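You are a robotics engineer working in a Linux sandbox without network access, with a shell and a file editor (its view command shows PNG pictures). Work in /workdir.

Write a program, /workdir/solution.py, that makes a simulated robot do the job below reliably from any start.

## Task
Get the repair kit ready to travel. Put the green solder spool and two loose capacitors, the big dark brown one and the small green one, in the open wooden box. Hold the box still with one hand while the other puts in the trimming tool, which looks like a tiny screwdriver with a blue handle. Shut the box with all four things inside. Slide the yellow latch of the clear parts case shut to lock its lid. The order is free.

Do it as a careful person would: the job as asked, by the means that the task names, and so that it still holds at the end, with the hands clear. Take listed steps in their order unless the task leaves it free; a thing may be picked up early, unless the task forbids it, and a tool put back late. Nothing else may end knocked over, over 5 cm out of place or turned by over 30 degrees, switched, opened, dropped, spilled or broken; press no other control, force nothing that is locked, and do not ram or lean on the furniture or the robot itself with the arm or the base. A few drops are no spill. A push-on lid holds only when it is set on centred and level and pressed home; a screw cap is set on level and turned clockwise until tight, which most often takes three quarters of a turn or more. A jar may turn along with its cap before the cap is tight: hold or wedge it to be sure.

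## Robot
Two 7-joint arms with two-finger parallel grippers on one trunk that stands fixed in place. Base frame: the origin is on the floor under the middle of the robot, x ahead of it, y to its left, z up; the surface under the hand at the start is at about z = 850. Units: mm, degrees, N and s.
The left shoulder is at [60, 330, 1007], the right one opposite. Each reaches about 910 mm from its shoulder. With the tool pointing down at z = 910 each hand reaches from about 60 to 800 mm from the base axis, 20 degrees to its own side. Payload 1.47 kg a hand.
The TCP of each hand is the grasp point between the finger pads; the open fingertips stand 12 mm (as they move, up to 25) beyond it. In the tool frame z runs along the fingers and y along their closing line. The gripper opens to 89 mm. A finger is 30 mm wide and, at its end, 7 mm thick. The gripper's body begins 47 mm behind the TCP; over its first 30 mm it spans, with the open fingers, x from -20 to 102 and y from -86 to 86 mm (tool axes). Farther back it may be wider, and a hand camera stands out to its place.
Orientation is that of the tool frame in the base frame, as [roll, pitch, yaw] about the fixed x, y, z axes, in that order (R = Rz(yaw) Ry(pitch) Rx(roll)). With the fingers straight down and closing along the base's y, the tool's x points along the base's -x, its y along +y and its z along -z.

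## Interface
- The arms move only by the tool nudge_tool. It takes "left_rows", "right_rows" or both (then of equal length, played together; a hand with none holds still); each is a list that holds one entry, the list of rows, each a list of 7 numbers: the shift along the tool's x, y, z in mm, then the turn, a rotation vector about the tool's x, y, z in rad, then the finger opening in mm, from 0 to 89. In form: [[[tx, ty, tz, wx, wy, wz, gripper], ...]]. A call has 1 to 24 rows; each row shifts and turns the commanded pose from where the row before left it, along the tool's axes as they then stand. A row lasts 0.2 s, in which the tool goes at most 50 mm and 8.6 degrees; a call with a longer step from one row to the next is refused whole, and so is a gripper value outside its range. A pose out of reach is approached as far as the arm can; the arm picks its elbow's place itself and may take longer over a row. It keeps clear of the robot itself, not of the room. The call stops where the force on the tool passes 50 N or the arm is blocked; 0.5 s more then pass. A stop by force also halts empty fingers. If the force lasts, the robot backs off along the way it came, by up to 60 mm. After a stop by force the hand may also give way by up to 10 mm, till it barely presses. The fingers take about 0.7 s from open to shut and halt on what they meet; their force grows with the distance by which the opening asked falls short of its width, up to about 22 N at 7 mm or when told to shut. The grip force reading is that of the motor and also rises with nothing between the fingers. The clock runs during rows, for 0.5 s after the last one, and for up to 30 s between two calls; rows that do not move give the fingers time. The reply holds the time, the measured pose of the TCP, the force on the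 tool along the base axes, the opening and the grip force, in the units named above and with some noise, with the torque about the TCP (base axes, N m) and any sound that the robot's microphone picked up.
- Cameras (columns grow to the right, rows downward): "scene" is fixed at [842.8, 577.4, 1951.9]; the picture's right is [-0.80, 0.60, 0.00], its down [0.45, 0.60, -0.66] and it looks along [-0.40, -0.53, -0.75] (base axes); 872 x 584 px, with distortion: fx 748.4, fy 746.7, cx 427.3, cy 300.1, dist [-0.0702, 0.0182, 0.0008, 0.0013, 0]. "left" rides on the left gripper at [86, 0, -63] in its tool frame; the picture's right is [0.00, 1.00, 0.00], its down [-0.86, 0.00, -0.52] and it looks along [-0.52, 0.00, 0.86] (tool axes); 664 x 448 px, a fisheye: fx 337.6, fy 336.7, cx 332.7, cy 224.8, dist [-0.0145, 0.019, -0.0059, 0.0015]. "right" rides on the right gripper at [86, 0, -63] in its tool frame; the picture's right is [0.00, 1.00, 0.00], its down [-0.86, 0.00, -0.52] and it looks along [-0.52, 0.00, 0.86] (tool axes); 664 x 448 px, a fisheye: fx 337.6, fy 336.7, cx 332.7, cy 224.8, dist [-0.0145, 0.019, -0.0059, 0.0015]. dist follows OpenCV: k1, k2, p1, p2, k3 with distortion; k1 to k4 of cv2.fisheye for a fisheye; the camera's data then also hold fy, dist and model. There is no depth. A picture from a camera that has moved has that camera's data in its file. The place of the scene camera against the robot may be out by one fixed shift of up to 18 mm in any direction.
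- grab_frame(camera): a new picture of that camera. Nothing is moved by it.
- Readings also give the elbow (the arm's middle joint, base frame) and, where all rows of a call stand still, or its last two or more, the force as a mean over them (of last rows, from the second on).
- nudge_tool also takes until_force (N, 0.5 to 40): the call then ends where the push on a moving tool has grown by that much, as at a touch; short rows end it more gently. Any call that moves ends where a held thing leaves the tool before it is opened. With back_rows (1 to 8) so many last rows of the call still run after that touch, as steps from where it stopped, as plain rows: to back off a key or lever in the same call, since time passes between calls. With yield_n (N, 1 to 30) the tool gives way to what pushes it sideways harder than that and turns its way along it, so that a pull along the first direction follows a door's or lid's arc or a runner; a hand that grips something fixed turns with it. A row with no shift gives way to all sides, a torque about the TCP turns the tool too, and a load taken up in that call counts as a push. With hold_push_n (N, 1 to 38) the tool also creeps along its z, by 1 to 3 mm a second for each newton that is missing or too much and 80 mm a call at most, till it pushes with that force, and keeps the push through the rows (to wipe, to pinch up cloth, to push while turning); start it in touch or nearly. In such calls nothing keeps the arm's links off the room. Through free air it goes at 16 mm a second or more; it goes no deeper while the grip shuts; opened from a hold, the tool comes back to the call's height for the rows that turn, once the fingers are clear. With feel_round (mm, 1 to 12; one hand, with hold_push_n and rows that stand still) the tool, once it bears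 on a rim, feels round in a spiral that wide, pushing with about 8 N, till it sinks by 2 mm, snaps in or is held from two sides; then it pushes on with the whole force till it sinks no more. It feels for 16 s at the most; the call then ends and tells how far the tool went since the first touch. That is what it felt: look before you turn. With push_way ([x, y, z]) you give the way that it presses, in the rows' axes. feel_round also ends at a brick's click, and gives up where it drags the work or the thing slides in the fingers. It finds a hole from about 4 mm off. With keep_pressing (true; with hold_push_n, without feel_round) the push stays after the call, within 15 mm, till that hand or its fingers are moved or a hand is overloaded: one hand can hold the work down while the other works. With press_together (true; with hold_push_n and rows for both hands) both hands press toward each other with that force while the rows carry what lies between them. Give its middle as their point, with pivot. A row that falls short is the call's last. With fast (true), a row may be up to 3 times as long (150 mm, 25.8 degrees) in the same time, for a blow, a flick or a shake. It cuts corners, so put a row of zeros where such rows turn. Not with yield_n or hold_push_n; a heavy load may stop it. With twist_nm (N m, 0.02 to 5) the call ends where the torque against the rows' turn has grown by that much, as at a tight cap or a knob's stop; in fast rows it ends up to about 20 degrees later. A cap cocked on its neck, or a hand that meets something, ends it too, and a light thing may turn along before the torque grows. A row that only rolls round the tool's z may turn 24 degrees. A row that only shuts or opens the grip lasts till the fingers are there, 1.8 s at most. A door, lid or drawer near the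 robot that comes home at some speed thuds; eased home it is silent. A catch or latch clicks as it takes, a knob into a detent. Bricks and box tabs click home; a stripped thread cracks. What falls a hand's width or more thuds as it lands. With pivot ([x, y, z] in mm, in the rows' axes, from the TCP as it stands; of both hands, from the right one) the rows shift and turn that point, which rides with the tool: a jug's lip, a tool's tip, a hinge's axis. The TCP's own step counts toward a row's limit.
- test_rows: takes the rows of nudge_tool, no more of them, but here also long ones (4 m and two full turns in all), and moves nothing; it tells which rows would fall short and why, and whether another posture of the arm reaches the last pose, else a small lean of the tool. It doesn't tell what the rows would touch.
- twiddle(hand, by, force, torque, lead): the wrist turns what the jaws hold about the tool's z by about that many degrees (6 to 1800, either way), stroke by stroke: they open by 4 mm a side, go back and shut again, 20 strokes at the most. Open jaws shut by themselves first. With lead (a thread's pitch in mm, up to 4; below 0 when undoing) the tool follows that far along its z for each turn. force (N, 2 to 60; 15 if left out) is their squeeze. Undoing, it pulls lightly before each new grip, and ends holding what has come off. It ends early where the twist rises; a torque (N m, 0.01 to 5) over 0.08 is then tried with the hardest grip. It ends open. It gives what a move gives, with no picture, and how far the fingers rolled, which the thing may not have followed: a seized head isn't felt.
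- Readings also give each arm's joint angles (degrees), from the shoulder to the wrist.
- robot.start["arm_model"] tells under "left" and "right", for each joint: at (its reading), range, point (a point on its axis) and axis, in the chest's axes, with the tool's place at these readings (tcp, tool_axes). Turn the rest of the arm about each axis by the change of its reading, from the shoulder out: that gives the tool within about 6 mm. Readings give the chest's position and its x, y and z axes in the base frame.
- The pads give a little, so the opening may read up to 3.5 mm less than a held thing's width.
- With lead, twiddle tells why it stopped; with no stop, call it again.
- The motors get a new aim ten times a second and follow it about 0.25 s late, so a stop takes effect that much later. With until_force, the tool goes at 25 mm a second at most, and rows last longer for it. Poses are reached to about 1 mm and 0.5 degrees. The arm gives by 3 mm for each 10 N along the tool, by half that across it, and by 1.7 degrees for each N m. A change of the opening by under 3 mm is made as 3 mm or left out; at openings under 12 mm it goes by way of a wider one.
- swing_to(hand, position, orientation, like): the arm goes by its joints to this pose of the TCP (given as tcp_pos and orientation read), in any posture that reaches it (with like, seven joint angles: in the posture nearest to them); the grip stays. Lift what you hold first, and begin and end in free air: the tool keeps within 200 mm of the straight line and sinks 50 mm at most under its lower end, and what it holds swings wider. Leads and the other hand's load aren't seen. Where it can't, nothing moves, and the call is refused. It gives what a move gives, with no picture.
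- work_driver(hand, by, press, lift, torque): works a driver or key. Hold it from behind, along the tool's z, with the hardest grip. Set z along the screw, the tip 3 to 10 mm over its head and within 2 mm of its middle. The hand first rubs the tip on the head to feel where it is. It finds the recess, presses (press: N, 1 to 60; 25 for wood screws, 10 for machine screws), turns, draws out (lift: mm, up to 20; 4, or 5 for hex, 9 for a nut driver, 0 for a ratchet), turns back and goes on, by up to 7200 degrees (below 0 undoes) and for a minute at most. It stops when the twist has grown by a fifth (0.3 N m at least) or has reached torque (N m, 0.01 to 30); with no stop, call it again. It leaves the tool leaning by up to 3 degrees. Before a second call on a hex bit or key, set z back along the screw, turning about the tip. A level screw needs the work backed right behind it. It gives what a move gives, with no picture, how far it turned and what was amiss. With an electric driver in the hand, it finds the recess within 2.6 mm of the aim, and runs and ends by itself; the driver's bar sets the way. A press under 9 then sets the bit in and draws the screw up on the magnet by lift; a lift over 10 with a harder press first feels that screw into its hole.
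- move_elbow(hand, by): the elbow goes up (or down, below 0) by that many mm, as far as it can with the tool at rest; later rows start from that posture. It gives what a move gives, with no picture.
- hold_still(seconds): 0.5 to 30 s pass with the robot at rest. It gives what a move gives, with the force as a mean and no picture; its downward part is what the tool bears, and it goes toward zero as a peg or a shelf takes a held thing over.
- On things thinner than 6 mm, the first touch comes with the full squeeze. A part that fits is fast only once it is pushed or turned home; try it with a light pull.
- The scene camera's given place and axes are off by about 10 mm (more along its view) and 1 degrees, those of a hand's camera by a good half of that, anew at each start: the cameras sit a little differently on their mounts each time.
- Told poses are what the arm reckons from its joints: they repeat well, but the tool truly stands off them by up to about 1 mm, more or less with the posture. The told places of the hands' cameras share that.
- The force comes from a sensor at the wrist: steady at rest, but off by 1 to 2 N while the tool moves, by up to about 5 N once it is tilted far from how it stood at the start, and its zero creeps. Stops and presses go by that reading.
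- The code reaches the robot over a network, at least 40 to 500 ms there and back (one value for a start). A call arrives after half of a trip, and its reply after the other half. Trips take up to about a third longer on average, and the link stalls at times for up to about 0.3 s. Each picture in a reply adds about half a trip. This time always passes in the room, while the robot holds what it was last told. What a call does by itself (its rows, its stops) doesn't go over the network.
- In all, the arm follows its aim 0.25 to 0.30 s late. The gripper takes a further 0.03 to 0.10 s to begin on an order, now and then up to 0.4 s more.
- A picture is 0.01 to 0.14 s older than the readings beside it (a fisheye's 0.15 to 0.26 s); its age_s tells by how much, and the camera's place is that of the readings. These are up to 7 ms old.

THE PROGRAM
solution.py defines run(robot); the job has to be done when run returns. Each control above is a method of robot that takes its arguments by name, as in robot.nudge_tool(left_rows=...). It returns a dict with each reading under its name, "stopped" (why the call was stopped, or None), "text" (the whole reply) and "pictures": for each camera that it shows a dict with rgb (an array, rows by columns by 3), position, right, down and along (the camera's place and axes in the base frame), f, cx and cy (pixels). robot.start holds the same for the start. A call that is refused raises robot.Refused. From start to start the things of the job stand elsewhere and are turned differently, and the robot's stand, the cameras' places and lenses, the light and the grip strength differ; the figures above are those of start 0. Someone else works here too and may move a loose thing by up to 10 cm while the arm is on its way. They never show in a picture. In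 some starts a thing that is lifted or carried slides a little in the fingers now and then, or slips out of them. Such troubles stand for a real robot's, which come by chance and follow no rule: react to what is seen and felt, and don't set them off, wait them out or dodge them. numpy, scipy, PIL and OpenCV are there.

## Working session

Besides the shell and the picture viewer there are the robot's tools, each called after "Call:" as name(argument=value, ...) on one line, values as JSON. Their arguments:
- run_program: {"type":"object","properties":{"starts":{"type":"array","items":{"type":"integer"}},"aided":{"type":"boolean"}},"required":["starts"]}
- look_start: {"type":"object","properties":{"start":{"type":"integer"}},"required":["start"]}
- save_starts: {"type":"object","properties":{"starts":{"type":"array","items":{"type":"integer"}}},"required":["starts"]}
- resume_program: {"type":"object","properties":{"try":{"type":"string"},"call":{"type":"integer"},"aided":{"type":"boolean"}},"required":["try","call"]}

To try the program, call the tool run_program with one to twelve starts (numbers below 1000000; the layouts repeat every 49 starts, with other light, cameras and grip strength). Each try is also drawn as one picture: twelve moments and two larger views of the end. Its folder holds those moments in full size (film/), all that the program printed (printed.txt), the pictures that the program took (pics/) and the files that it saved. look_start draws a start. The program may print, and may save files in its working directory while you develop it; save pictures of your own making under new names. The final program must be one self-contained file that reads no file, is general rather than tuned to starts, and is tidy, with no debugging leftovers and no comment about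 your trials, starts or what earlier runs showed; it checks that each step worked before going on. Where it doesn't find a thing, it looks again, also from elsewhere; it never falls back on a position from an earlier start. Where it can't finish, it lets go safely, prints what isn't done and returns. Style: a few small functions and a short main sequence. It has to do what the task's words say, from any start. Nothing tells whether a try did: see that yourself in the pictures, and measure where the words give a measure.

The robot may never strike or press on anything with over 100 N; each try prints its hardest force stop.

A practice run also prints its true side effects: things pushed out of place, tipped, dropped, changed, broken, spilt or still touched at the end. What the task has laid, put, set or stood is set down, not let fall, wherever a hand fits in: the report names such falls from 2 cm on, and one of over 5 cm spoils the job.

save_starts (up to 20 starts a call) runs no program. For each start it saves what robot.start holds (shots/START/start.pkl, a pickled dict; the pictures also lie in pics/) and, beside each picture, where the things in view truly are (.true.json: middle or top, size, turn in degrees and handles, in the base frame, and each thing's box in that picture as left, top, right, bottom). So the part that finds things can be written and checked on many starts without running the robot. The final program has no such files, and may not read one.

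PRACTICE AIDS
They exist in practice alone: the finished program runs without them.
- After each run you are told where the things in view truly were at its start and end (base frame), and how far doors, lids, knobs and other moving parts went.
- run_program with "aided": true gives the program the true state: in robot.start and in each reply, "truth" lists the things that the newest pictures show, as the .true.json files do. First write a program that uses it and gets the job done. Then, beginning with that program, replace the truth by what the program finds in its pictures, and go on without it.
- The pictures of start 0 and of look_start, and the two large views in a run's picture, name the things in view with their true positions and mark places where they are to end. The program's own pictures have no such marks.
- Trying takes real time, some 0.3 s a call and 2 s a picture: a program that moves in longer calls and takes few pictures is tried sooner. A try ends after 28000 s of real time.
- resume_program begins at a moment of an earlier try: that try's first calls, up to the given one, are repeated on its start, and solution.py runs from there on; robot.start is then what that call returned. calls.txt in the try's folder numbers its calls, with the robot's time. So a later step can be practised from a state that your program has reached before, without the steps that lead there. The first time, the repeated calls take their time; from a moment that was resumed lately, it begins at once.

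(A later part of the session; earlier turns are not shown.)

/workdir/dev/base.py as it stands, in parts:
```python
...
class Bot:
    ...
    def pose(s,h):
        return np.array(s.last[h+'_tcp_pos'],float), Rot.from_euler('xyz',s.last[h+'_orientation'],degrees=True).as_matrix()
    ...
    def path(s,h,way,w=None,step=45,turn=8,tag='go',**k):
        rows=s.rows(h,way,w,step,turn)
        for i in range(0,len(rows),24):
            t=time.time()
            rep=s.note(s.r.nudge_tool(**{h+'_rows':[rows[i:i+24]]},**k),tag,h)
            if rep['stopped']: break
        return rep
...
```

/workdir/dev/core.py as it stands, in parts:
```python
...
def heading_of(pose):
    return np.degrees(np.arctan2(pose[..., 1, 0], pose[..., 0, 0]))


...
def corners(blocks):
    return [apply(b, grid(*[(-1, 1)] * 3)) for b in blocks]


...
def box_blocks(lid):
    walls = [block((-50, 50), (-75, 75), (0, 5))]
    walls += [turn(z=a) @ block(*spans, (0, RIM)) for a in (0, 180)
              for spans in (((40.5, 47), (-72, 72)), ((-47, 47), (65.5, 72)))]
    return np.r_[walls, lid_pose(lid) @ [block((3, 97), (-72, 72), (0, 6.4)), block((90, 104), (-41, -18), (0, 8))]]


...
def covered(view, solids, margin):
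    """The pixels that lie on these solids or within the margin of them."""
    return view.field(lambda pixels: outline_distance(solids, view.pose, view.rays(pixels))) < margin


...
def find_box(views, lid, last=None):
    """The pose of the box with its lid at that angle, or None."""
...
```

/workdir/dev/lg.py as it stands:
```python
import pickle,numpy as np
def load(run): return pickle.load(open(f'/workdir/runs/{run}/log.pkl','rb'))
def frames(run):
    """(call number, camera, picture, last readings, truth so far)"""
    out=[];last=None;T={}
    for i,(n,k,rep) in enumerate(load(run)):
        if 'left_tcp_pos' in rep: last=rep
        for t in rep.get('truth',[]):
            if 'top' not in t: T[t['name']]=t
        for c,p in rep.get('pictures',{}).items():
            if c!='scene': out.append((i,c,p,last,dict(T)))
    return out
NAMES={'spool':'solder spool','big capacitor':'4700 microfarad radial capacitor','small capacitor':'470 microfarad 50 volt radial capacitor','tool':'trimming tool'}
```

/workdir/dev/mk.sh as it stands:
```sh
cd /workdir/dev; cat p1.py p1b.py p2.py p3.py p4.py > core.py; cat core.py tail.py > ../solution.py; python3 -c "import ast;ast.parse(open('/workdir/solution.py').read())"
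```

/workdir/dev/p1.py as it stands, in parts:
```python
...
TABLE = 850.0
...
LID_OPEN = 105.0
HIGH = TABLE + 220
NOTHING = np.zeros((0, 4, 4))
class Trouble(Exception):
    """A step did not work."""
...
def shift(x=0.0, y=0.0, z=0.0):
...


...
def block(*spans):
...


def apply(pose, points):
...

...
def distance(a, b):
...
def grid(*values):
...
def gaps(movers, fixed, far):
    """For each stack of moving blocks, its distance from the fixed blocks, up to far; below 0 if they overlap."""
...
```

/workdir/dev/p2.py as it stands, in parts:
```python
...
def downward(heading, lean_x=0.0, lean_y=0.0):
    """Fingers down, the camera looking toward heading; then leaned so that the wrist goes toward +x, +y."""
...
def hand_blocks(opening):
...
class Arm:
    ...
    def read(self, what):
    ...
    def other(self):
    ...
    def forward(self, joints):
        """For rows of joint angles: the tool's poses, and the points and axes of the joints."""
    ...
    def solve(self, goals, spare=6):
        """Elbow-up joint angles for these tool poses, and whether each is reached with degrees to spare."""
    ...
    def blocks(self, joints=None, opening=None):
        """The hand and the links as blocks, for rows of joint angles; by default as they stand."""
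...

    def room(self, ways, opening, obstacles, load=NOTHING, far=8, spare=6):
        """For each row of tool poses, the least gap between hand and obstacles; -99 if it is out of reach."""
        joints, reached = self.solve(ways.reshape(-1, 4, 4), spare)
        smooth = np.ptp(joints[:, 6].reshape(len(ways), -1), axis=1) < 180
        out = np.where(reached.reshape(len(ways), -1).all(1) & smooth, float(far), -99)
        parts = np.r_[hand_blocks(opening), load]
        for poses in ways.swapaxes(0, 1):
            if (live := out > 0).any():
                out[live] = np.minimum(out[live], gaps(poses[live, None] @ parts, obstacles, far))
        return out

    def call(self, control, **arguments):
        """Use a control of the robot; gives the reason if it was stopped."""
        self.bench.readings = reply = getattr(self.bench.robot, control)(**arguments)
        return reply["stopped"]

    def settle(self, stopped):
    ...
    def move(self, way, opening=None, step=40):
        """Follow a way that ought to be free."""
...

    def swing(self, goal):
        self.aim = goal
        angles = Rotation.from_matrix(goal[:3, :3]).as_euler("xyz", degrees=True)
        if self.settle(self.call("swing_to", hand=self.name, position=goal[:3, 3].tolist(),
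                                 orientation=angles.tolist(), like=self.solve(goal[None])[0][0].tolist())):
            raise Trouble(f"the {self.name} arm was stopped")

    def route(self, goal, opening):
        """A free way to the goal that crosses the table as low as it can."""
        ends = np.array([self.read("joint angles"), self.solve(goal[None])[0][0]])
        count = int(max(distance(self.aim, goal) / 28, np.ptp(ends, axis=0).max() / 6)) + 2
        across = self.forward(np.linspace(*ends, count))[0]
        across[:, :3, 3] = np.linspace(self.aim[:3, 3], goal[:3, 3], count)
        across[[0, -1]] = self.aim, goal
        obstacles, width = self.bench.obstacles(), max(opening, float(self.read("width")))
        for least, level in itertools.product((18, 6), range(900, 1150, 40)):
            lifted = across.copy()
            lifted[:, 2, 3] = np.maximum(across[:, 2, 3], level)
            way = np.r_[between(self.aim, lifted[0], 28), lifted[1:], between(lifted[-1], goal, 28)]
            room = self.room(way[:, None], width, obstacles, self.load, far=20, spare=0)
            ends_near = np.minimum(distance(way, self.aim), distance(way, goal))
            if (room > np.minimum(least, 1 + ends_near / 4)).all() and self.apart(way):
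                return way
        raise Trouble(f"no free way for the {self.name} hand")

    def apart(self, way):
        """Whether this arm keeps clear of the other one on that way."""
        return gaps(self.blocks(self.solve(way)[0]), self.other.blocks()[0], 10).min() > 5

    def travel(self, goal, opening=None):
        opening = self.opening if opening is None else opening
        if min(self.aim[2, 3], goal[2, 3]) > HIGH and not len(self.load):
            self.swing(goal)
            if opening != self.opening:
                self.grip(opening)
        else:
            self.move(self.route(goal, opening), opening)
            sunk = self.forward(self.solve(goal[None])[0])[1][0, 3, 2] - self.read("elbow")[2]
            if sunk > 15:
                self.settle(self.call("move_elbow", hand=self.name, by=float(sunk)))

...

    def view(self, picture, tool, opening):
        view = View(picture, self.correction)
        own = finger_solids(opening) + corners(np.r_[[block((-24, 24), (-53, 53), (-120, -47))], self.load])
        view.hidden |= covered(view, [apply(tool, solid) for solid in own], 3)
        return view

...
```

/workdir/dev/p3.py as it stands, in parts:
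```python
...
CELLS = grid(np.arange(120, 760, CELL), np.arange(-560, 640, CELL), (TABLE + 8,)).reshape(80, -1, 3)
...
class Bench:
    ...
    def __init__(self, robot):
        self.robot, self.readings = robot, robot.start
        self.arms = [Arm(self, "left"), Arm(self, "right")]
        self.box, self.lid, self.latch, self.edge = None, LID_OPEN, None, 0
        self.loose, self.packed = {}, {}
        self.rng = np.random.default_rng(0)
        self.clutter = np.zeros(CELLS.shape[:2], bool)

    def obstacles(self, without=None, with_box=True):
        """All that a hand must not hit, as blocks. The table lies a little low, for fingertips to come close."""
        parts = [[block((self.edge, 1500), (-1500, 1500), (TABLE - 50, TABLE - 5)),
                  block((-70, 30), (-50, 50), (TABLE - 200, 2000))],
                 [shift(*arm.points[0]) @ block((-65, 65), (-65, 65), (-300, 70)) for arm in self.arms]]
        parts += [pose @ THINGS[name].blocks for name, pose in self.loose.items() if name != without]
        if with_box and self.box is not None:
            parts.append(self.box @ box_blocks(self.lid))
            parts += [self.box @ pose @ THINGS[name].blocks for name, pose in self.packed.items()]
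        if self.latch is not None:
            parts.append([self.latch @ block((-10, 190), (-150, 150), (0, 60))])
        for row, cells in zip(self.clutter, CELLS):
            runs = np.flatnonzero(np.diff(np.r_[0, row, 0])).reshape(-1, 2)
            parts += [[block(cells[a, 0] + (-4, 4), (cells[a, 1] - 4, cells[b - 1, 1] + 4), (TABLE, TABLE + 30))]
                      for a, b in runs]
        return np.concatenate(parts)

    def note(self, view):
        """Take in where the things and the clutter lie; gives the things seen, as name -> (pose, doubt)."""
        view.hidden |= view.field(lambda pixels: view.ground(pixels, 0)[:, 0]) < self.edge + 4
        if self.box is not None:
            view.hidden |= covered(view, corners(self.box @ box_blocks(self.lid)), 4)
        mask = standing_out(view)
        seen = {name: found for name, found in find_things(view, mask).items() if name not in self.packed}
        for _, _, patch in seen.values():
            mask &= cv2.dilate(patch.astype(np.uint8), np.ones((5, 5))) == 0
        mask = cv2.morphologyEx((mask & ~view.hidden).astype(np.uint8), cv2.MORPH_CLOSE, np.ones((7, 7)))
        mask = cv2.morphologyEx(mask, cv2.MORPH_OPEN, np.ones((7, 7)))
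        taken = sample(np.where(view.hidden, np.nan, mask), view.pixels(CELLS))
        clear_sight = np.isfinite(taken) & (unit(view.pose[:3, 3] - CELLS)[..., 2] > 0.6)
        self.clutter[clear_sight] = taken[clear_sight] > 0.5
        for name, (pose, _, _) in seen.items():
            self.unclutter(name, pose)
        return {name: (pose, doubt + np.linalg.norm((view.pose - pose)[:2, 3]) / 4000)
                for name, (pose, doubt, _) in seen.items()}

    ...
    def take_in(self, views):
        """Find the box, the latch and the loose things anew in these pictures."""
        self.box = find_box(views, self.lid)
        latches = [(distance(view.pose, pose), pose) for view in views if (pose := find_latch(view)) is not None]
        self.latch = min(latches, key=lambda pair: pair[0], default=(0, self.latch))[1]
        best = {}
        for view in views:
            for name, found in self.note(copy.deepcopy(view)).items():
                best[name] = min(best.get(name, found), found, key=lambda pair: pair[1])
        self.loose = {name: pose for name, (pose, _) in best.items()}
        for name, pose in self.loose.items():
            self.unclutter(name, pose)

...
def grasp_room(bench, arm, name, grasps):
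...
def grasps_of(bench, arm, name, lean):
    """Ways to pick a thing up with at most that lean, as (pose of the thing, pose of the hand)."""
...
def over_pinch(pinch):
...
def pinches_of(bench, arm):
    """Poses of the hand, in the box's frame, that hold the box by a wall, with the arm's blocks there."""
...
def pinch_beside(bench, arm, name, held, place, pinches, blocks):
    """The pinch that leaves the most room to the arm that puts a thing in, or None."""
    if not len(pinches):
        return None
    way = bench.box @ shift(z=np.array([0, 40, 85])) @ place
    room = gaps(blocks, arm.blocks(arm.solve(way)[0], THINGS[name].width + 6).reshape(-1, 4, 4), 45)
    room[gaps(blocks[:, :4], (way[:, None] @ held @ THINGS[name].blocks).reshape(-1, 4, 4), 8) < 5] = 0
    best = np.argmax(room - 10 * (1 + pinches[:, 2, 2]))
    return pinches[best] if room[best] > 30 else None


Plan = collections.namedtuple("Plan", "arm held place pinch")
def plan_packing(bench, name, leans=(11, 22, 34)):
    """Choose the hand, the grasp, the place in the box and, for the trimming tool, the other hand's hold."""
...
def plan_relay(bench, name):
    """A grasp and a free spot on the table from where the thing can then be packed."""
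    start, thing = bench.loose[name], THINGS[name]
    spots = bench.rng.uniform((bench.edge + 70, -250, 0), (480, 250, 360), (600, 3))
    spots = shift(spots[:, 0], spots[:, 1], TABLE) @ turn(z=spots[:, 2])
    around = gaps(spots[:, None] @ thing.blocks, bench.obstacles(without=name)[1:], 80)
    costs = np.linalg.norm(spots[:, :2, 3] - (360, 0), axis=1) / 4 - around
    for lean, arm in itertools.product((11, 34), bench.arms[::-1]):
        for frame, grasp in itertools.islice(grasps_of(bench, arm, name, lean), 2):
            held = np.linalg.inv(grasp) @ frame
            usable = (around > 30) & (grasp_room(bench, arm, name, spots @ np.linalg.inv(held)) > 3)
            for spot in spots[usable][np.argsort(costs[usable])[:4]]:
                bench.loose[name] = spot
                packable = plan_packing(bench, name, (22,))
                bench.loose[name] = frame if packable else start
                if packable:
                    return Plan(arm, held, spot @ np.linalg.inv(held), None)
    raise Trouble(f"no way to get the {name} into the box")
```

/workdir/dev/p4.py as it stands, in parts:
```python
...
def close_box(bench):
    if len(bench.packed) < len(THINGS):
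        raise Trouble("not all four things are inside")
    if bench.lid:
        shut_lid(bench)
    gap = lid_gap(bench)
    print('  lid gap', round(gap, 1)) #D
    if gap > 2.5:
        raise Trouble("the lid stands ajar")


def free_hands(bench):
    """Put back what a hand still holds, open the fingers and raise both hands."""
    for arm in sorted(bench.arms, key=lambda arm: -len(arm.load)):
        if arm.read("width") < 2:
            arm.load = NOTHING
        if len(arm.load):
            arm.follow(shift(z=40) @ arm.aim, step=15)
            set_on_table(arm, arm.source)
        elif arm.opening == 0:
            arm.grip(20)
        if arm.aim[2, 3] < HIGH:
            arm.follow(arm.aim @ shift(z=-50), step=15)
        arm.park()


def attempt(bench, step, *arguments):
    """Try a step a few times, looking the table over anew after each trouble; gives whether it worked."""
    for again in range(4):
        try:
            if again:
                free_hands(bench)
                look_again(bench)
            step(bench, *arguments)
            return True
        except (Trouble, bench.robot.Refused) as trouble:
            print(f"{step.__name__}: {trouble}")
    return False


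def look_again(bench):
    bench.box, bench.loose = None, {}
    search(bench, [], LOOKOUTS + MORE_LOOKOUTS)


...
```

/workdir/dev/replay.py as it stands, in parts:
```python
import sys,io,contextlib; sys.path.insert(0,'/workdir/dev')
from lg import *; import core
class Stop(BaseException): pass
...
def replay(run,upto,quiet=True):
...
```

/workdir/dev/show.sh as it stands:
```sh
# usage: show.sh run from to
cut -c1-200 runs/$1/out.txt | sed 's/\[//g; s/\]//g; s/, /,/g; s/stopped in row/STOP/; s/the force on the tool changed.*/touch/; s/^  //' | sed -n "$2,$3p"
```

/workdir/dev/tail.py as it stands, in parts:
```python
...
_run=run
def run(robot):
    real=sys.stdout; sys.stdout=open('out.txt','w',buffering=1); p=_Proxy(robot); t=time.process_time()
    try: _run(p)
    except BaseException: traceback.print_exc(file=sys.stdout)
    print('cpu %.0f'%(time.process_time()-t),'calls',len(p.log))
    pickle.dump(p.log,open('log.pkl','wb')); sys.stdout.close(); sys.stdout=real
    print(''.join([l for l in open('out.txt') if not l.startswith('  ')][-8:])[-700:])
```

View /tmp/a.png

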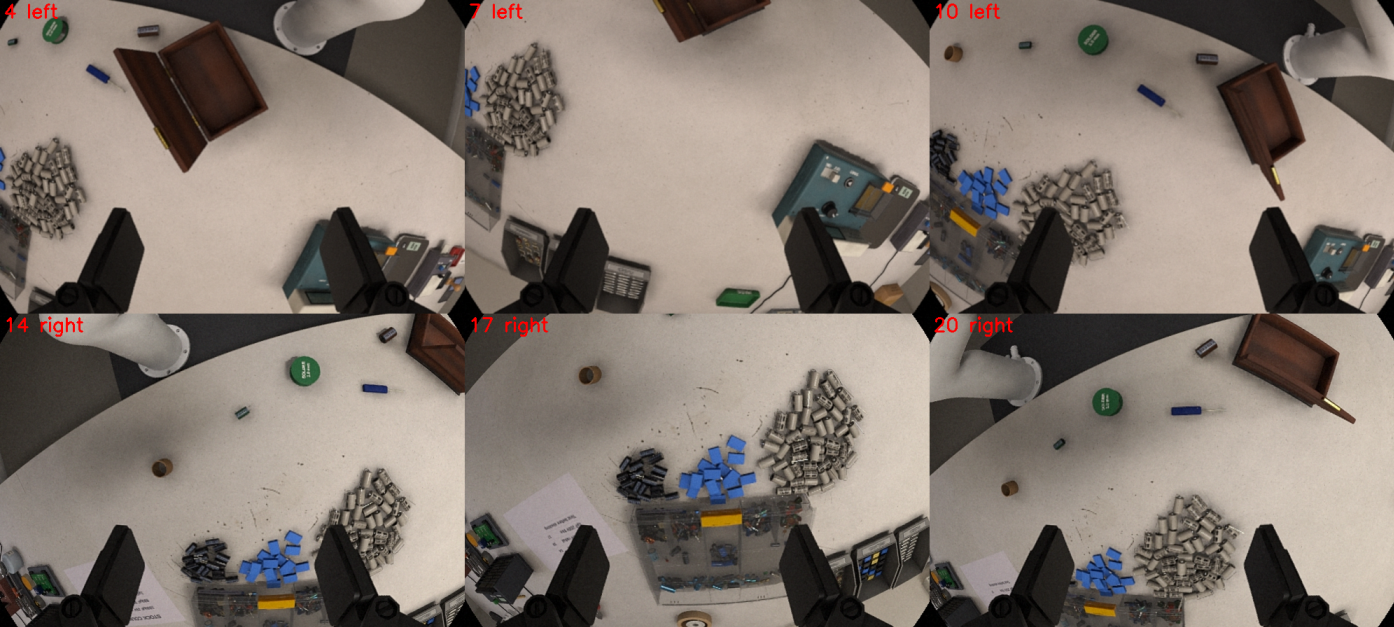

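```bash
cd /workdir && grep -v '^  #' runs/012_start2/out.txt | cut -c1-150 | head -40; cat > /tmp/t.py <<'E'
import sys,time; sys.path.insert(0,'/workdir/dev')
from replay import *; from core import *; import core
def stop(*a): raise Stop()
core.free_hands=stop
b=replay('012_start2',32)
arm=b.arms[1]
P,B=pinches_of(b,arm)
print(len(P))
for p in P:
    g=over_pinch(b.box@p)
    try: w=arm.route(g,20); r='ok %d'%w[:,2,3].max()
    except Trouble: r='--'
    print(p[:3,3].round(),p[:3,2].round(1),arm.solve(g[None])[0][0].round(),r)
E
timeout 300 python3 /tmp/t.py | tail -30
```

```text
  survey 160 {'tool': (286.0, 12.0, 74), 'big capacitor': (204.0, 74.0, 109), 'spool': (232.0, -97.0, 56), 'small capacitor': (262.0, -209.0, 101), 'b
  plan tool left True [ 10.  -0. -56.] [ 11. -36.  10.] [[-0.0, -0.5, -0.9], [43.8, 50.1, 58.4]]
  seen tool [285.1   9.7] 73 off 2.6 0 doubt 0.047
pack: no free way for the right hand
pack: no way to get the tool into the box
pack: no way to get the tool into the box
pack: no way to get the tool into the box
pack: no way to get the spool into the box
pack: no way to get the spool into the box
pack: no way to get the spool into the box
pack: no way to get the spool into the box
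pack: no way to get the big capacitor into the box
pack: no way to get the big capacitor into the box
pack: no way to get the big capacitor into the box
pack: no way to get the big capacitor into the box
pack: no way to get the small capacitor into the box
pack: no way to get the small capacitor into the box
pack: no way to get the small capacitor into the box
pack: no way to get the small capacitor into the box
  latch [16.1  0.8] slid 13.1
Not done: the tool is not in the box; the spool is not in the box; the big capacitor is not in the box; the small capacitor is not in the box; the box
cpu 7405 calls 171
[ 44. -22.  57.] [-0.   0.3 -1. ] [  71.   40.    0.   58.    6.   95. -157.] --
[ 44. -30.  54.] [-0.  0. -1.] [73. 26.  0. 82. -0. 71. 25.] ok 1114
[ 44. -22.  57.] [-0.   0.3 -1. ] [71. 40.  0. 58.  6. 95. 23.] --
[ 44. -42.  54.] [ 0. -0. -1.] [  72.   29.    0.   79.   -0.   73. -155.] ok 1115
[ 44. -42.  54.] [-0.  0. -1.] [72. 29.  0. 79. -0. 73. 25.] ok 1115
[44. 30. 54.] [ 0.  0. -1.] [75. 15.  0. 98. -0. 67. 28.] ok 1114
[44. 22. 57.] [-0.  -0.3 -1. ] [ 77.   7.   0. 112. -10.  48.  36.] ok 1114
[44. 28. 58.] [-0.  -0.5 -0.9] [ 78.   1.   0. 124. -26.  33.  50.] --
[44. 30. 54.] [-0. -0. -1.] [  75.   15.    0.   98.   -0.   67. -152.] ok 1114
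[44. 22. 57.] [-0.  -0.3 -1. ] [  77.    7.    0.  112.  -10.   48. -144.] ok 1114
[44. 28. 58.] [-0.  -0.5 -0.9] [  79.    1.    0.  124.  -26.   33. -130.] --
[44. 42. 54.] [ 0.  0. -1.] [ 76.  13.   0. 101.  -0.  66.  28.] ok 1114
[44. 34. 57.] [-0.  -0.3 -1. ] [ 78.   5.   0. 115. -10.  47.  36.] ok 1114
[44. 40. 58.] [-0.  -0.5 -0.9] [ 79.  -1.   0. 126. -27.  33.  52.] --
[44. 42. 54.] [-0. -0. -1.] [  76.   13.    0.  101.   -0.   66. -152.] ok 1114
[44. 34. 57.] [-0.  -0.3 -1. ] [  78.    5.    0.  115.  -10.   47. -144.] ok 1114
[44. 40. 58.] [-0.  -0.5 -0.9] [  79.   -1.    0.  126.  -27.   33. -128.] --
[44. 44. 57.] [-0.  -0.3 -1. ] [ 79.   4.   0. 116. -10.  47.  37.] ok 1114
[44. 50. 58.] [-0.  -0.5 -0.9] [ 80.  -2.   0. 128. -27.  33.  53.] --
[44. 44. 57.] [-0.  -0.3 -1. ] [  79.    4.    0.  116.  -10.   47. -143.] ok 1114
[44. 50. 58.] [-0.  -0.5 -0.9] [  80.   -2.    0.  128.  -27.   33. -127.] --
[  5. -69.  54.] [-0.  0. -1.] [ 68.  31.   0.  75.  -0.  74. -70.] ok 1114
[ -3. -69.  57.] [-0.3  0.  -1. ] [ 72.  37.   0.  65. -14.  85. -63.] --
[ 16. -69.  54.] [-0.  0. -1.] [ 69.  32.   0.  73.  -0.  75. -69.] ok 1115
[  8. -69.  57.] [-0.3  0.  -1. ] [ 73.  38.   0.  63. -14.  86. -62.] --
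[ 19. -69.  57.] [-0.3  0.  -1. ] [ 74.  40.   0.  60. -13.  87. -62.] --
[ 5. 69. 54.] [-0.  0. -1.] [ 73.   5.   0. 111.  -0.  64. -64.] ok 1114
[-3. 69. 57.] [-0.3  0.  -1. ] [ 78.  10.   0. 104. -13.  74. -55.] ok 1114
[16. 69. 54.] [-0.  0. -1.] [ 75.   6.   0. 110.  -0.  64. -63.] ok 1114
[ 8. 69. 57.] [-0.3  0.  -1. ] [ 79.  11.   0. 102. -13.  75. -54.] ok 1114
```

```bash
cd /workdir && sh dev/show.sh 012_start2 43 48 | cut -c1-100; cat >> dev/replay.py <<'E'
def plot(b,out='/tmp/b.png',ways=()):
    import numpy as np,cv2
    im=np.full((700,1300,3),255,np.uint8)
    px=lambda p: np.c_[650-p[:,1],780-p[:,0]].astype(np.int32)
    for c in core.corners(b.obstacles()[1:]): cv2.polylines(im,[cv2.convexHull(px(c))],True,(0,0,0),1)
    for w in ways: cv2.polylines(im,[px(w[:,:3,3])],False,(0,0,255),1)
    cv2.line(im,(0,780-int(b.edge)),(1300,780-int(b.edge)),(255,0,0))
    cv2.imwrite(out,im)
E
cat > /tmp/t.py <<'E'
import sys,time; sys.path.insert(0,'/workdir/dev')
from replay import *; from core import *; import core
pp=core.plan_packing; n=[0]
def stop(*a):
    n[0]+=1
    if n[0]>1: raise Stop()
    return pp(*a)
core.plan_packing=stop
b=replay('012_start2',60)
print(b.robot.i,b.box[:2,3],heading_of(b.box),find_box.n,{k:(p[:2,3].round(),round(heading_of(p))) for k,p in b.loose.items()})
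plot(b,'/tmp/a.png')
E
timeout 300 python3 /tmp/t.py | tail -30
```

```text
# 47 search>look grab_frame right 
# 48 99 travel>swing r 430.1,-229.9,1129.7 F -0.1,-0.5,-0.2 w 88.8 q 15,-13,-1,103,1,95,-145 
# 50 search>look grab_frame right 
# 51 104 travel>swing r 360.4,-21.1,1130.1 F -0.7,-1.0,0.0 w 88.8 q 37,6,2,83,13,107,-120 
# 53 search>look grab_frame right 
pack: no way to get the tool into the box
53 [250.58283065 192.29382897] 137.38695130431287 [np.float64(0.92), np.float64(0.92), np.float64(0.4)] {'small capacitor': (array([ 262., -209.]), 102), 'tool': (array([285.,  11.]), 74), 'spool': (array([231., -98.]), 66), 'big capacitor': (array([204.,  74.]), 109)}
```

View /tmp/a.png

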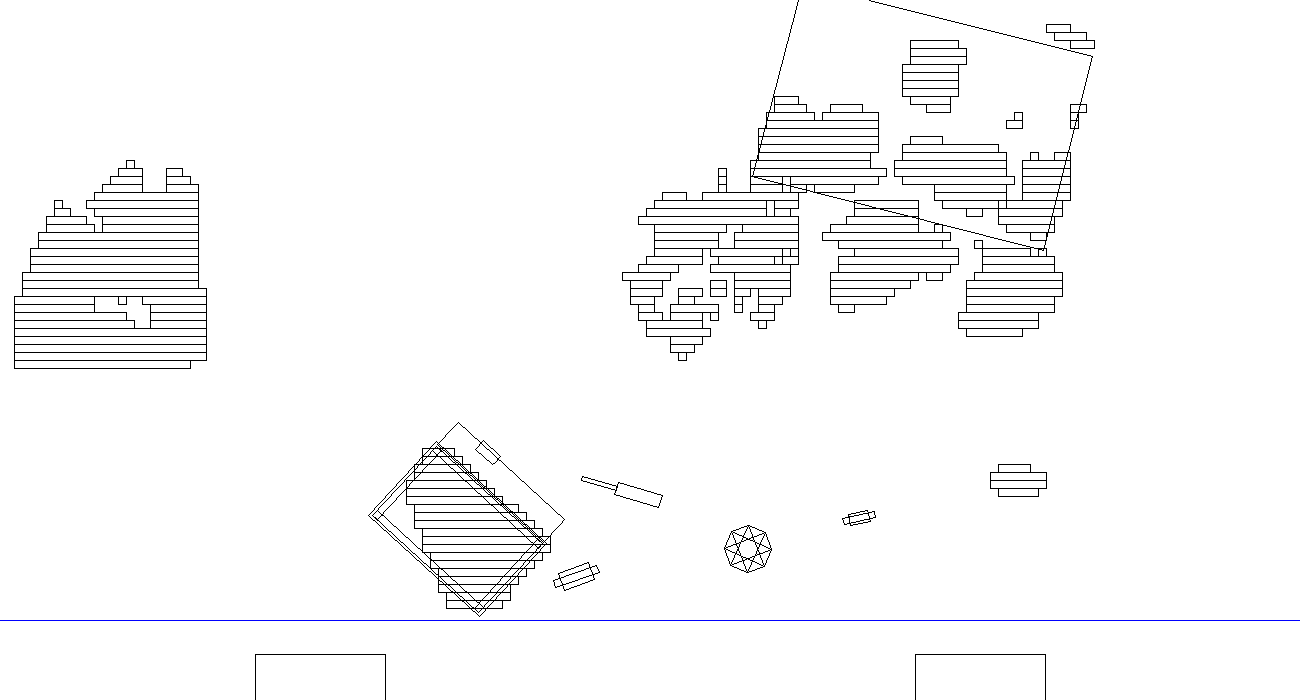

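```bash
cd /workdir && for s in 3 4; do grep -v '^  #' runs/012_start$s/out.txt | cut -c1-120 | sed 's/np.float64//; s/  */ /g' | tail -n +2; done; grep -h heard runs/012_start[034]/out.txt | cut -c1-60,120-260; grep -n shut_lid runs/012_start0/out.txt | head -1 | cut -c1-20; sh dev/show.sh 012_start0 105 135 | cut -c1-110
```

```text
 plan tool left True [ 0. 0. -57.] [11. 36. 10.] [[-0.0, 0.6, -0.8], [43.8, -46.1, 58.2]]
 seen tool [ 468.1 -205.2] 23 off 1.5 0 doubt 0.036
 box moved by [ 3.6 -1.8] -0.1 ((0.84), 208)
 box moved by [-0.8 2.8] 0.2 ((0.94), 231)
 down tool [11.3 35.4 10. ] -84
 plan spool left True [ 0. -0. -57.] [-11. -23. 12.] None
 seen spool [376.1 29.8] 137 off 1.2 0 doubt 0.026
 box moved by [-0.6 0.1] -0.5 ((0.94), 192)
 down spool [-10. -23.7 12.1] -176
 plan big capacitor right True [ 0. -0. -57.] [-16. 35. 12.] None
 seen big capacitor [ 433.9 -271.8] 153 off 2.5 -1 doubt 0.035
 box moved by [3. 0.1] 0.9 ((0.87), 213)
 down big capacitor [-15.5 35.1 12.5] -177
 plan small capacitor right True [ 0. 0. -57.] [21. 38. 21.] None
 seen small capacitor [ 500.9 -254.5] -133 off 2.3 -4 doubt 0.044
 box moved by [0. 0.2] -0.0 ((0.93), 180)
 down small capacitor [20.1 38.2 18.2] -180
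 box moved by [-2. -0.8] -0.7 ((0.91), 127)
 lid gap 1.6
 latch [15.6 0.5] slid 12.6
The repair kit is ready to travel.
cpu 15 calls 144
 plan tool right True [ 10. 0. -56.] [ 11. -36. 10.] [[-0.9, 0.0, -0.5], [18.5, 68.8, 55.1]]
 seen tool [ 291.7 -250.5] 148 off 2.9 0 doubt 0.051
 box moved by [0.5 1.4] 0.0 ((0.96), 276)
 box moved by [ 1.8 -1. ] -0.3 ((0.95), 246)
 down tool [ 11.3 -36. 12.2] 83
 plan spool right True [ 0. 0. -57.] [-12. 23. 12.] None
 seen spool [326. -83.6] -142 off 1.4 0 doubt 0.027
 box moved by [-2. 2.3] 0.4 ((0.86), 207)
 down spool [-11.8 23.2 12.3] 178
 plan big capacitor left True [ 0. -0. -57.] [-15. -33. 12.] None
 seen big capacitor [349.4 86. ] 115 off 1.0 1 doubt 0.037
 box moved by [-0.9 -3.1] -0.4 ((0.84), 221)
 down big capacitor [-15.1 -33.4 12.5] 171
 plan small capacitor right True [ 19. 0. -54.] [ 21. -38. 21.] None
 seen small capacitor [ 193.5 -353.7] 133 off 1.7 -4 doubt 0.048
 box moved by [2. 2.4] 0.1 ((0.89), 267)
 down small capacitor [ 20.8 -37.8 20.6] 180
 box moved by [ 0. -1.] -0.1 ((0.91), 141)
 lid gap 2.2
 latch [16.2 0.6] slid 13.2
The repair kit is ready to travel.
cpu 14 calls 130
  # 110 232 close_box>shut_lid l [333.5, 209.9, 920.2] F [1.eard: thud
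  # 120 256 close_box>shut_lid l [386.4, 184.4, 920.6] F [0.d: thud
  # 109 204 close_box>shut_lid r [272.4, 86.4, 920.0] F [0.3: thud
106:  # 103 216 shut
# 102 210 pack>put_in l 283.1,163.4,983.2 F 0.3,-0.1,0.2 w 19.2 q -125,41,165,148,-10,72,166 
# 103 216 shut_lid>travel l 371.8,108.8,1055.0 F -0.5,0.6,-0.4 w 28.1 q -103,-1,140,100,-3,102,85 
# 104 218 shut_lid>travel l 396.7,94.2,1073.9 F -0.4,0.1,-0.1 w 28.1 q -105,9,146,106,-8,89,69 
# 106 shut_lid>look grab_frame left 
box moved by 0.5 0.9 -0.3 (np.float64(0.89),141)
# 107 221 close_box>shut_lid l 393.2,98.8,1040.3 F -0.2,0.3,0.1 w 28.1 q -104,10,144,112,-9,84,70 
# 108 223 shut_lid>touch l 390.7,103.1,1005.1 F -0.1,0.0,0.2 w 28.1 q -104,11,143,119,-10,78,71 
# 109 228 close_box>shut_lid l 342.9,191.0,980.1 F 0.9,-0.1,-0.1 w 37.2 q -122,58,143,158,-23,54,69 
# 110 232 close_box>shut_lid l 333.5,209.9,920.2 F 1.2,-0.6,0.8 w 49.7 q -131,63,133,171,-30,42,62  heard: thu
# 111 236 close_box>shut_lid l 326.0,225.1,921.2 F 1.1,-0.6,0.6 w 49.7 q -134,67,133,172,-30,46,59 
# 112 237 close_box>shut_lid l 309.1,255.2,982.0 F 0.8,-0.6,0.4 w 49.7 q -137,79,140,166,-24,64,59 
# 113 243 lid_gap>travel l 313.1,202.7,970.9 F -0.6,1.3,-0.8 w 19.7 q -61,38,106,122,-25,107,26 
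# 114 245 lid_gap>travel l 313.1,185.0,967.9 F 0.4,-0.1,0.0 w 19.7 q -78,67,130,145,-46,92,13 
# 115 246 lid_gap>travel l 314.1,184.3,967.4 F -0.1,-0.3,0.1 w 19.7 q -128,38,162,148,-12,68,-21 
# 116 249 lid_gap>touch l 314.5,184.6,928.5 F -0.1,-0.1,0.4 w 19.7 q -121,38,153,153,-18,63,-16 STOP 9 (left h
# 117 250 close_box>lid_gap l 313.2,185.3,967.3 F 0.1,-0.1,-0.5 w 19.7 q -120,40,155,148,-17,70,-17 
lid gap 1.6
# 118 256 park>travel l 209.0,569.0,1109.1 F -0.2,0.7,-0.4 w 19.7 q -154,55,139,118,-34,116,-14 
# 119 257 park>travel l 199.4,600.6,1120.3 F 0.3,-0.3,-0.1 w 19.7 q -157,62,139,117,-38,112,-16 
# 120 258 park>travel l 199.5,600.5,1120.2 F 0.1,0.4,-0.2 w 19.7 q -175,50,142,119,-29,102,-28 
# 121 264 lock_case>travel r 676.8,-301.6,981.1 F 0.0,-0.1,0.0 w 20.4 q -13,31,22,74,-12,77,24 
# 123 lock_case>look grab_frame right 
# 124 267 lock_case r 676.1,-296.0,949.1 F -0.2,-0.2,0.0 w 20.4 q -13,32,22,79,-12,72,25 
# 125 269 lock_case>touch r 676.4,-295.2,936.1 F 0.3,-0.4,0.8 w 20.4 q -12,32,22,80,-12,70,25 STOP 4 (right ha
# 126 273 lock_case r 690.7,-298.2,935.8 F -5.0,0.5,14.9 w 20.9 q -12,35,21,76,-13,71,24 
# 127 274 lock_case r 675.8,-300.8,966.5 F -0.5,-0.1,-0.2 w 20.4 q -13,31,21,77,-11,74,23 
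# 128 275 lock_case r 677.9,-300.9,980.0 F 0.0,0.2,-0.3 w 20.4 q -12,32,21,74,-11,77,24 
# 130 lock_case>look grab_frame right 
latch 15.5  0.4 slid 12.5
# 131 278 free_hands r 677.7,-300.7,1030.0 F -0.1,-0.2,-0.2 w 20.4 q -10,32,21,64,-11,86,23 
# 132 284 park>travel r 199.5,-600.5,1117.4 F -0.2,-0.3,0.0 w 20.4 q -37,-34,-17,121,-10,92,-51 
```

```bash
cd /workdir && cat > dev/ed.py <<'E'
def sub(f,a,b):
    f='/workdir/dev/'+f; s=open(f).read(); assert s.count(a)==1,(f,s.count(a),a); open(f,'w').write(s.replace(a,b))
def between(f,a,z,b):
    """replace from a up to (not including) z"""
    f='/workdir/dev/'+f; s=open(f).read(); assert s.count(a)==1,(f,s.count(a),a); i=s.index(a); j=s.index(z,i+1) if z else len(s); open(f,'w').write(s[:i]+b+s[j:])
E
python3 - <<'E'
import sys; sys.path.insert(0,'/workdir/dev')
from ed import *
between('p2.py','    def room(self','    def call(','''    def room(self, ways, opening, obstacles, load=NOTHING, far=8, spare=6):
        """For each row of tool poses, the least gap between hand and obstacles; -99 if it is out of reach."""
        out, parts = np.full(len(ways), float(far)), np.r_[hand_blocks(opening), load]
        for poses in ways.swapaxes(0, 1):
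            if (live := out > 0).any():
                out[live] = np.minimum(out[live], gaps(poses[live, None] @ parts, obstacles, far))
        if (live := out > 0).any():
            joints, reached = self.solve(ways[live].reshape(-1, 4, 4), spare)
            smooth = np.ptp(joints[:, 6].reshape(live.sum(), -1), axis=1) < 180
            out[live] = np.where(reached.reshape(live.sum(), -1).all(1) & smooth, out[live], -99)
        return out

''')
between('p2.py','    def swing(self','    def view(','''    def swing(self, goal):
        """Go by the joints, high above the table, into the elbow-up posture; does nothing where that can't be."""
        angles = Rotation.from_matrix(goal[:3, :3]).as_euler("xyz", degrees=True)
        try:
            stopped = self.call("swing_to", hand=self.name, position=goal[:3, 3].tolist(),
                                orientation=angles.tolist(), like=self.solve(goal[None])[0][0].tolist())
        except self.bench.robot.Refused:
            return
        self.aim = goal
        if self.settle(stopped):
            raise Trouble(f"the {self.name} arm was stopped")

    def route(self, goal, opening):
        """A free way to the goal that crosses the table as low and as straight as it can."""
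        ends = self.solve(np.array([self.aim, goal]))[0]
        count = int(max(distance(self.aim, goal) / 24, np.ptp(ends, axis=0).max() / 6)) + 2
        line, share = self.forward(np.linspace(*ends, count))[0], np.linspace(0, 1, count)
        line[:, :3, 3] = np.linspace(self.aim[:3, 3], goal[:3, 3], count)
        line[[0, -1]] = self.aim, goal
        obstacles, width = self.bench.obstacles(), max(opening, float(self.read("width")))
        shapes = grid(range(900, 1150, 40), (0, 70, -70, 140), (0, 0.2, 0.45))
        shapes = shapes[shapes[:, 0] > min(line[:, 2, 3].min() - 40, 1139)]
        for least, (level, bulge, ramp) in itertools.product((18, 6), shapes[np.argsort(abs(shapes) @ (1, 0.5, 60))]):
            rise = np.clip((0.5 - abs(share - 0.5)) / ramp, 0, 1) if ramp else 1
            bent = shift(bulge * np.sin(np.pi * share), 0, rise * np.maximum(0, level - line[:, 2, 3])) @ line
            way = np.r_[between(self.aim, bent[0], 28), bent[1:], between(bent[-1], goal, 28)]
            room = self.room(way[:, None], width, obstacles, self.load, far=20, spare=0)
            ends_near = np.minimum(distance(way, self.aim), distance(way, goal))
            if (room > np.minimum(least, 1 + ends_near / 4)).all() and self.apart(way):
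                return way
        raise Trouble(f"no free way for the {self.name} hand")

    def apart(self, way):
        """Whether this arm keeps clear of the other one on that way."""
        return gaps(self.blocks(self.solve(way)[0]), self.other.blocks()[0], 10).min() > 5

    def travel(self, goal, opening=None):
        """Go to the goal: an empty hand swings over high up, a loaded one stays low."""
        opening = self.opening if opening is None else opening
        tops = np.array([shift(z=max(0, HIGH - pose[2, 3])) @ pose for pose in (self.aim, goal)])
        if not len(self.load) and self.solve(tops)[1].all() and self.apart(tops):
            if distance(self.aim, tops[0]) > 10:
                self.move(self.route(tops[0], self.opening))
            self.swing(tops[1])
        if distance(self.aim, goal) > 3 or opening != self.opening:
            self.move(self.route(goal, opening), opening)
        sunk = self.forward(self.solve(goal[None])[0])[1][0, 3, 2] - self.read("elbow")[2]
        if sunk > 25:
            self.settle(self.call("move_elbow", hand=self.name, by=float(sunk)))

    def park(self):
        goal = shift(200, self.side * 600, HIGH) @ downward(self.side * 180)
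        if distance(self.aim, goal) > 10:
            self.travel(goal)

''')
sub('p1.py','HIGH = TABLE + 220','HIGH = TABLE + 270')
sub('p4.py','if arm.aim[2, 3] < HIGH:','if arm.aim[2, 3] < HIGH - 60:')
sub('p3.py','''        for row, cells in zip(self.clutter, CELLS):
            runs = np.flatnonzero(np.diff(np.r_[0, row, 0])).reshape(-1, 2)
            parts += [[block(cells[a, 0] + (-4, 4), (cells[a, 1] - 4, cells[b - 1, 1] + 4), (TABLE, TABLE + 30))]
                      for a, b in runs]
''','''        for row, cells in zip(self.clutter, CELLS):
            for first, last in cells[np.flatnonzero(np.diff(np.r_[0, row, 0])).reshape(-1, 2) - (0, 1)]:
                top = TABLE + (110 if last[1] > 480 else 30)
                parts.append([block(first[0] + (-4, 4), (first[1] - 4, last[1] + 4), (TABLE, top))])
''')
sub('p3.py','''        best = {}
        for view in views:
''','''        if self.box is None:
            return
        self.clutter &= ~(abs(apply(np.linalg.inv(self.box), CELLS)[..., :2]) < (60, 85)).all(2)
        best = {}
        for view in views:
''')
sub('p3.py','''        if self.box is not None:
            view.hidden |= covered(view, corners(self.box @ box_blocks(self.lid)), 4)
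''','''        view.hidden |= covered(view, corners(self.box @ box_blocks(self.lid)), 4)
''')
sub('p3.py','best = np.argmax(room - 10 * (1 + pinches[:, 2, 2]))','best = np.argmax(room - 10 * (1 + pinches[:, 2, 2]) + 2 * bench.rng.random(len(room)))')
between('p3.py','    for lean, arm in itertools.product((11, 34), bench.arms[::-1]):','    raise Trouble(f"no way','''    options = ((arm, frame, np.linalg.inv(grasp) @ frame) for lean in (11, 34) for arm in bench.arms[::-1]
               for frame, grasp in itertools.islice(grasps_of(bench, arm, name, lean), 1))
    for arm, frame, held in list(options):
        usable = (around > 30) & (grasp_room(bench, arm, name, spots @ np.linalg.inv(held)) > 3)
        for spot in spots[usable][np.argsort(costs[usable])[:3]]:
            bench.loose[name] = spot
            packable = plan_packing(bench, name, (22,))
            bench.loose[name] = frame if packable else start
            if packable:
                return Plan(arm, held, spot @ np.linalg.inv(held), None)
''')
sub('p4.py','    if gap > 2.5:','    if gap > 4.5:')
between('p4.py','def attempt(','def look_again','''def attempt(bench, step, *arguments):
    """Try a step a few times, looking the table over anew after each trouble; gives whether it worked."""
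    for _ in range(4):
        try:
            if bench.troubled:
                free_hands(bench)
                look_again(bench)
                bench.troubled = False
            step(bench, *arguments)
            return True
        except (Trouble, bench.robot.Refused) as trouble:
            print(f"{step.__name__}: {trouble}")
            bench.troubled = True
    return False


''')
sub('p3.py','''        self.loose, self.packed = {}, {}
''','''        self.loose, self.packed, self.troubled = {}, {}, False
''')
sub('tail.py','''    try: _run(p)
''','''    import signal
    def late(*a): raise KeyboardInterrupt('cpu cap')
    try: signal.signal(signal.SIGVTALRM,late); signal.setitimer(signal.ITIMER_VIRTUAL,300)
    except Exception as e: print('no cap',e)
    try: _run(p)
''')
sub('tail.py',"    print('cpu %.0f'","    signal.setitimer(signal.ITIMER_VIRTUAL,0)\n    print('cpu %.0f'")
E
sh dev/mk.sh; python3 -c "
import sys; sys.path.insert(0,'dev')
from lg import *
print(load('012_start0')[0][2]['arm_model']['left']['range'])"; cat dev/t_plan.py
```

```text
[[-175.0, 175.0], [-116.0, 118.0], [-175.0, 175.0], [-3.0, 181.0], [-175.0, 175.0], [-95.0, 178.0], [-175.0, 175.0]]
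exec(''.join(open(f).read() for f in('p1.py','p1b.py','p2.py','p3.py')))
import tr,lg,time,types,sys
np.set_printoptions(precision=0,suppress=True,linewidth=170)
def world(s):
    T=tr.truth(s); b=Bench(types.SimpleNamespace(start=tr.start(s)))
    P=lambda t:shift(*t['centre'][:2],TABLE)@turn(z=t.get('yaw',-14.5))
    b.box=P(T['wooden box']); b.latch=P(T['case latch']); b.edge=b.latch[0,3]-420
    for k,n in lg.NAMES.items(): b.loose[k]=P(T[n])@shift({'tool':-18,'spool':0}.get(k,-4))
    d=CELLS[...,:2]-b.latch[:2,3]
    for c,r in(((-274,-111),18),((-105,-100),42),((-65,20),52),((-85,195),80)): b.clutter|=np.linalg.norm(d-c,axis=2)<r
    return b
def lean(p): return np.degrees(np.arccos(min(1,abs(p[2,2]))))
if __name__=='__main__':
  for s in [int(a) for a in sys.argv[1:]] or [s for s in tr.starts() if s<49 and s!=1]:
    b=world(s); rng=np.random.default_rng(0); out='%2d'%s; t=time.time()
    for k in THINGS:
        p=plan_packing(b,k,rng)
        if p is None: out+=' | NONE'; continue
        q=p.place@p.held; g=b.loose.pop(k)@np.linalg.inv(p.held); b.packed[k]=shift(*q[:2,3],FLOOR)@turn(z=heading_of(q))
        out+=' | %s g%.0f %s h%.0f t%.0f'%(p.arm.name[0],lean(g),np.array([*q[:2,3],heading_of(q)]),q[2,3]-10,lean(q))
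        if p.pinch is not None: out+=' pin%s l%.0f'%(p.pinch[:2,3],lean(p.pinch))
    print(' '.join(out.split()),'%.0fs'%(time.time()-t),flush=True)
```

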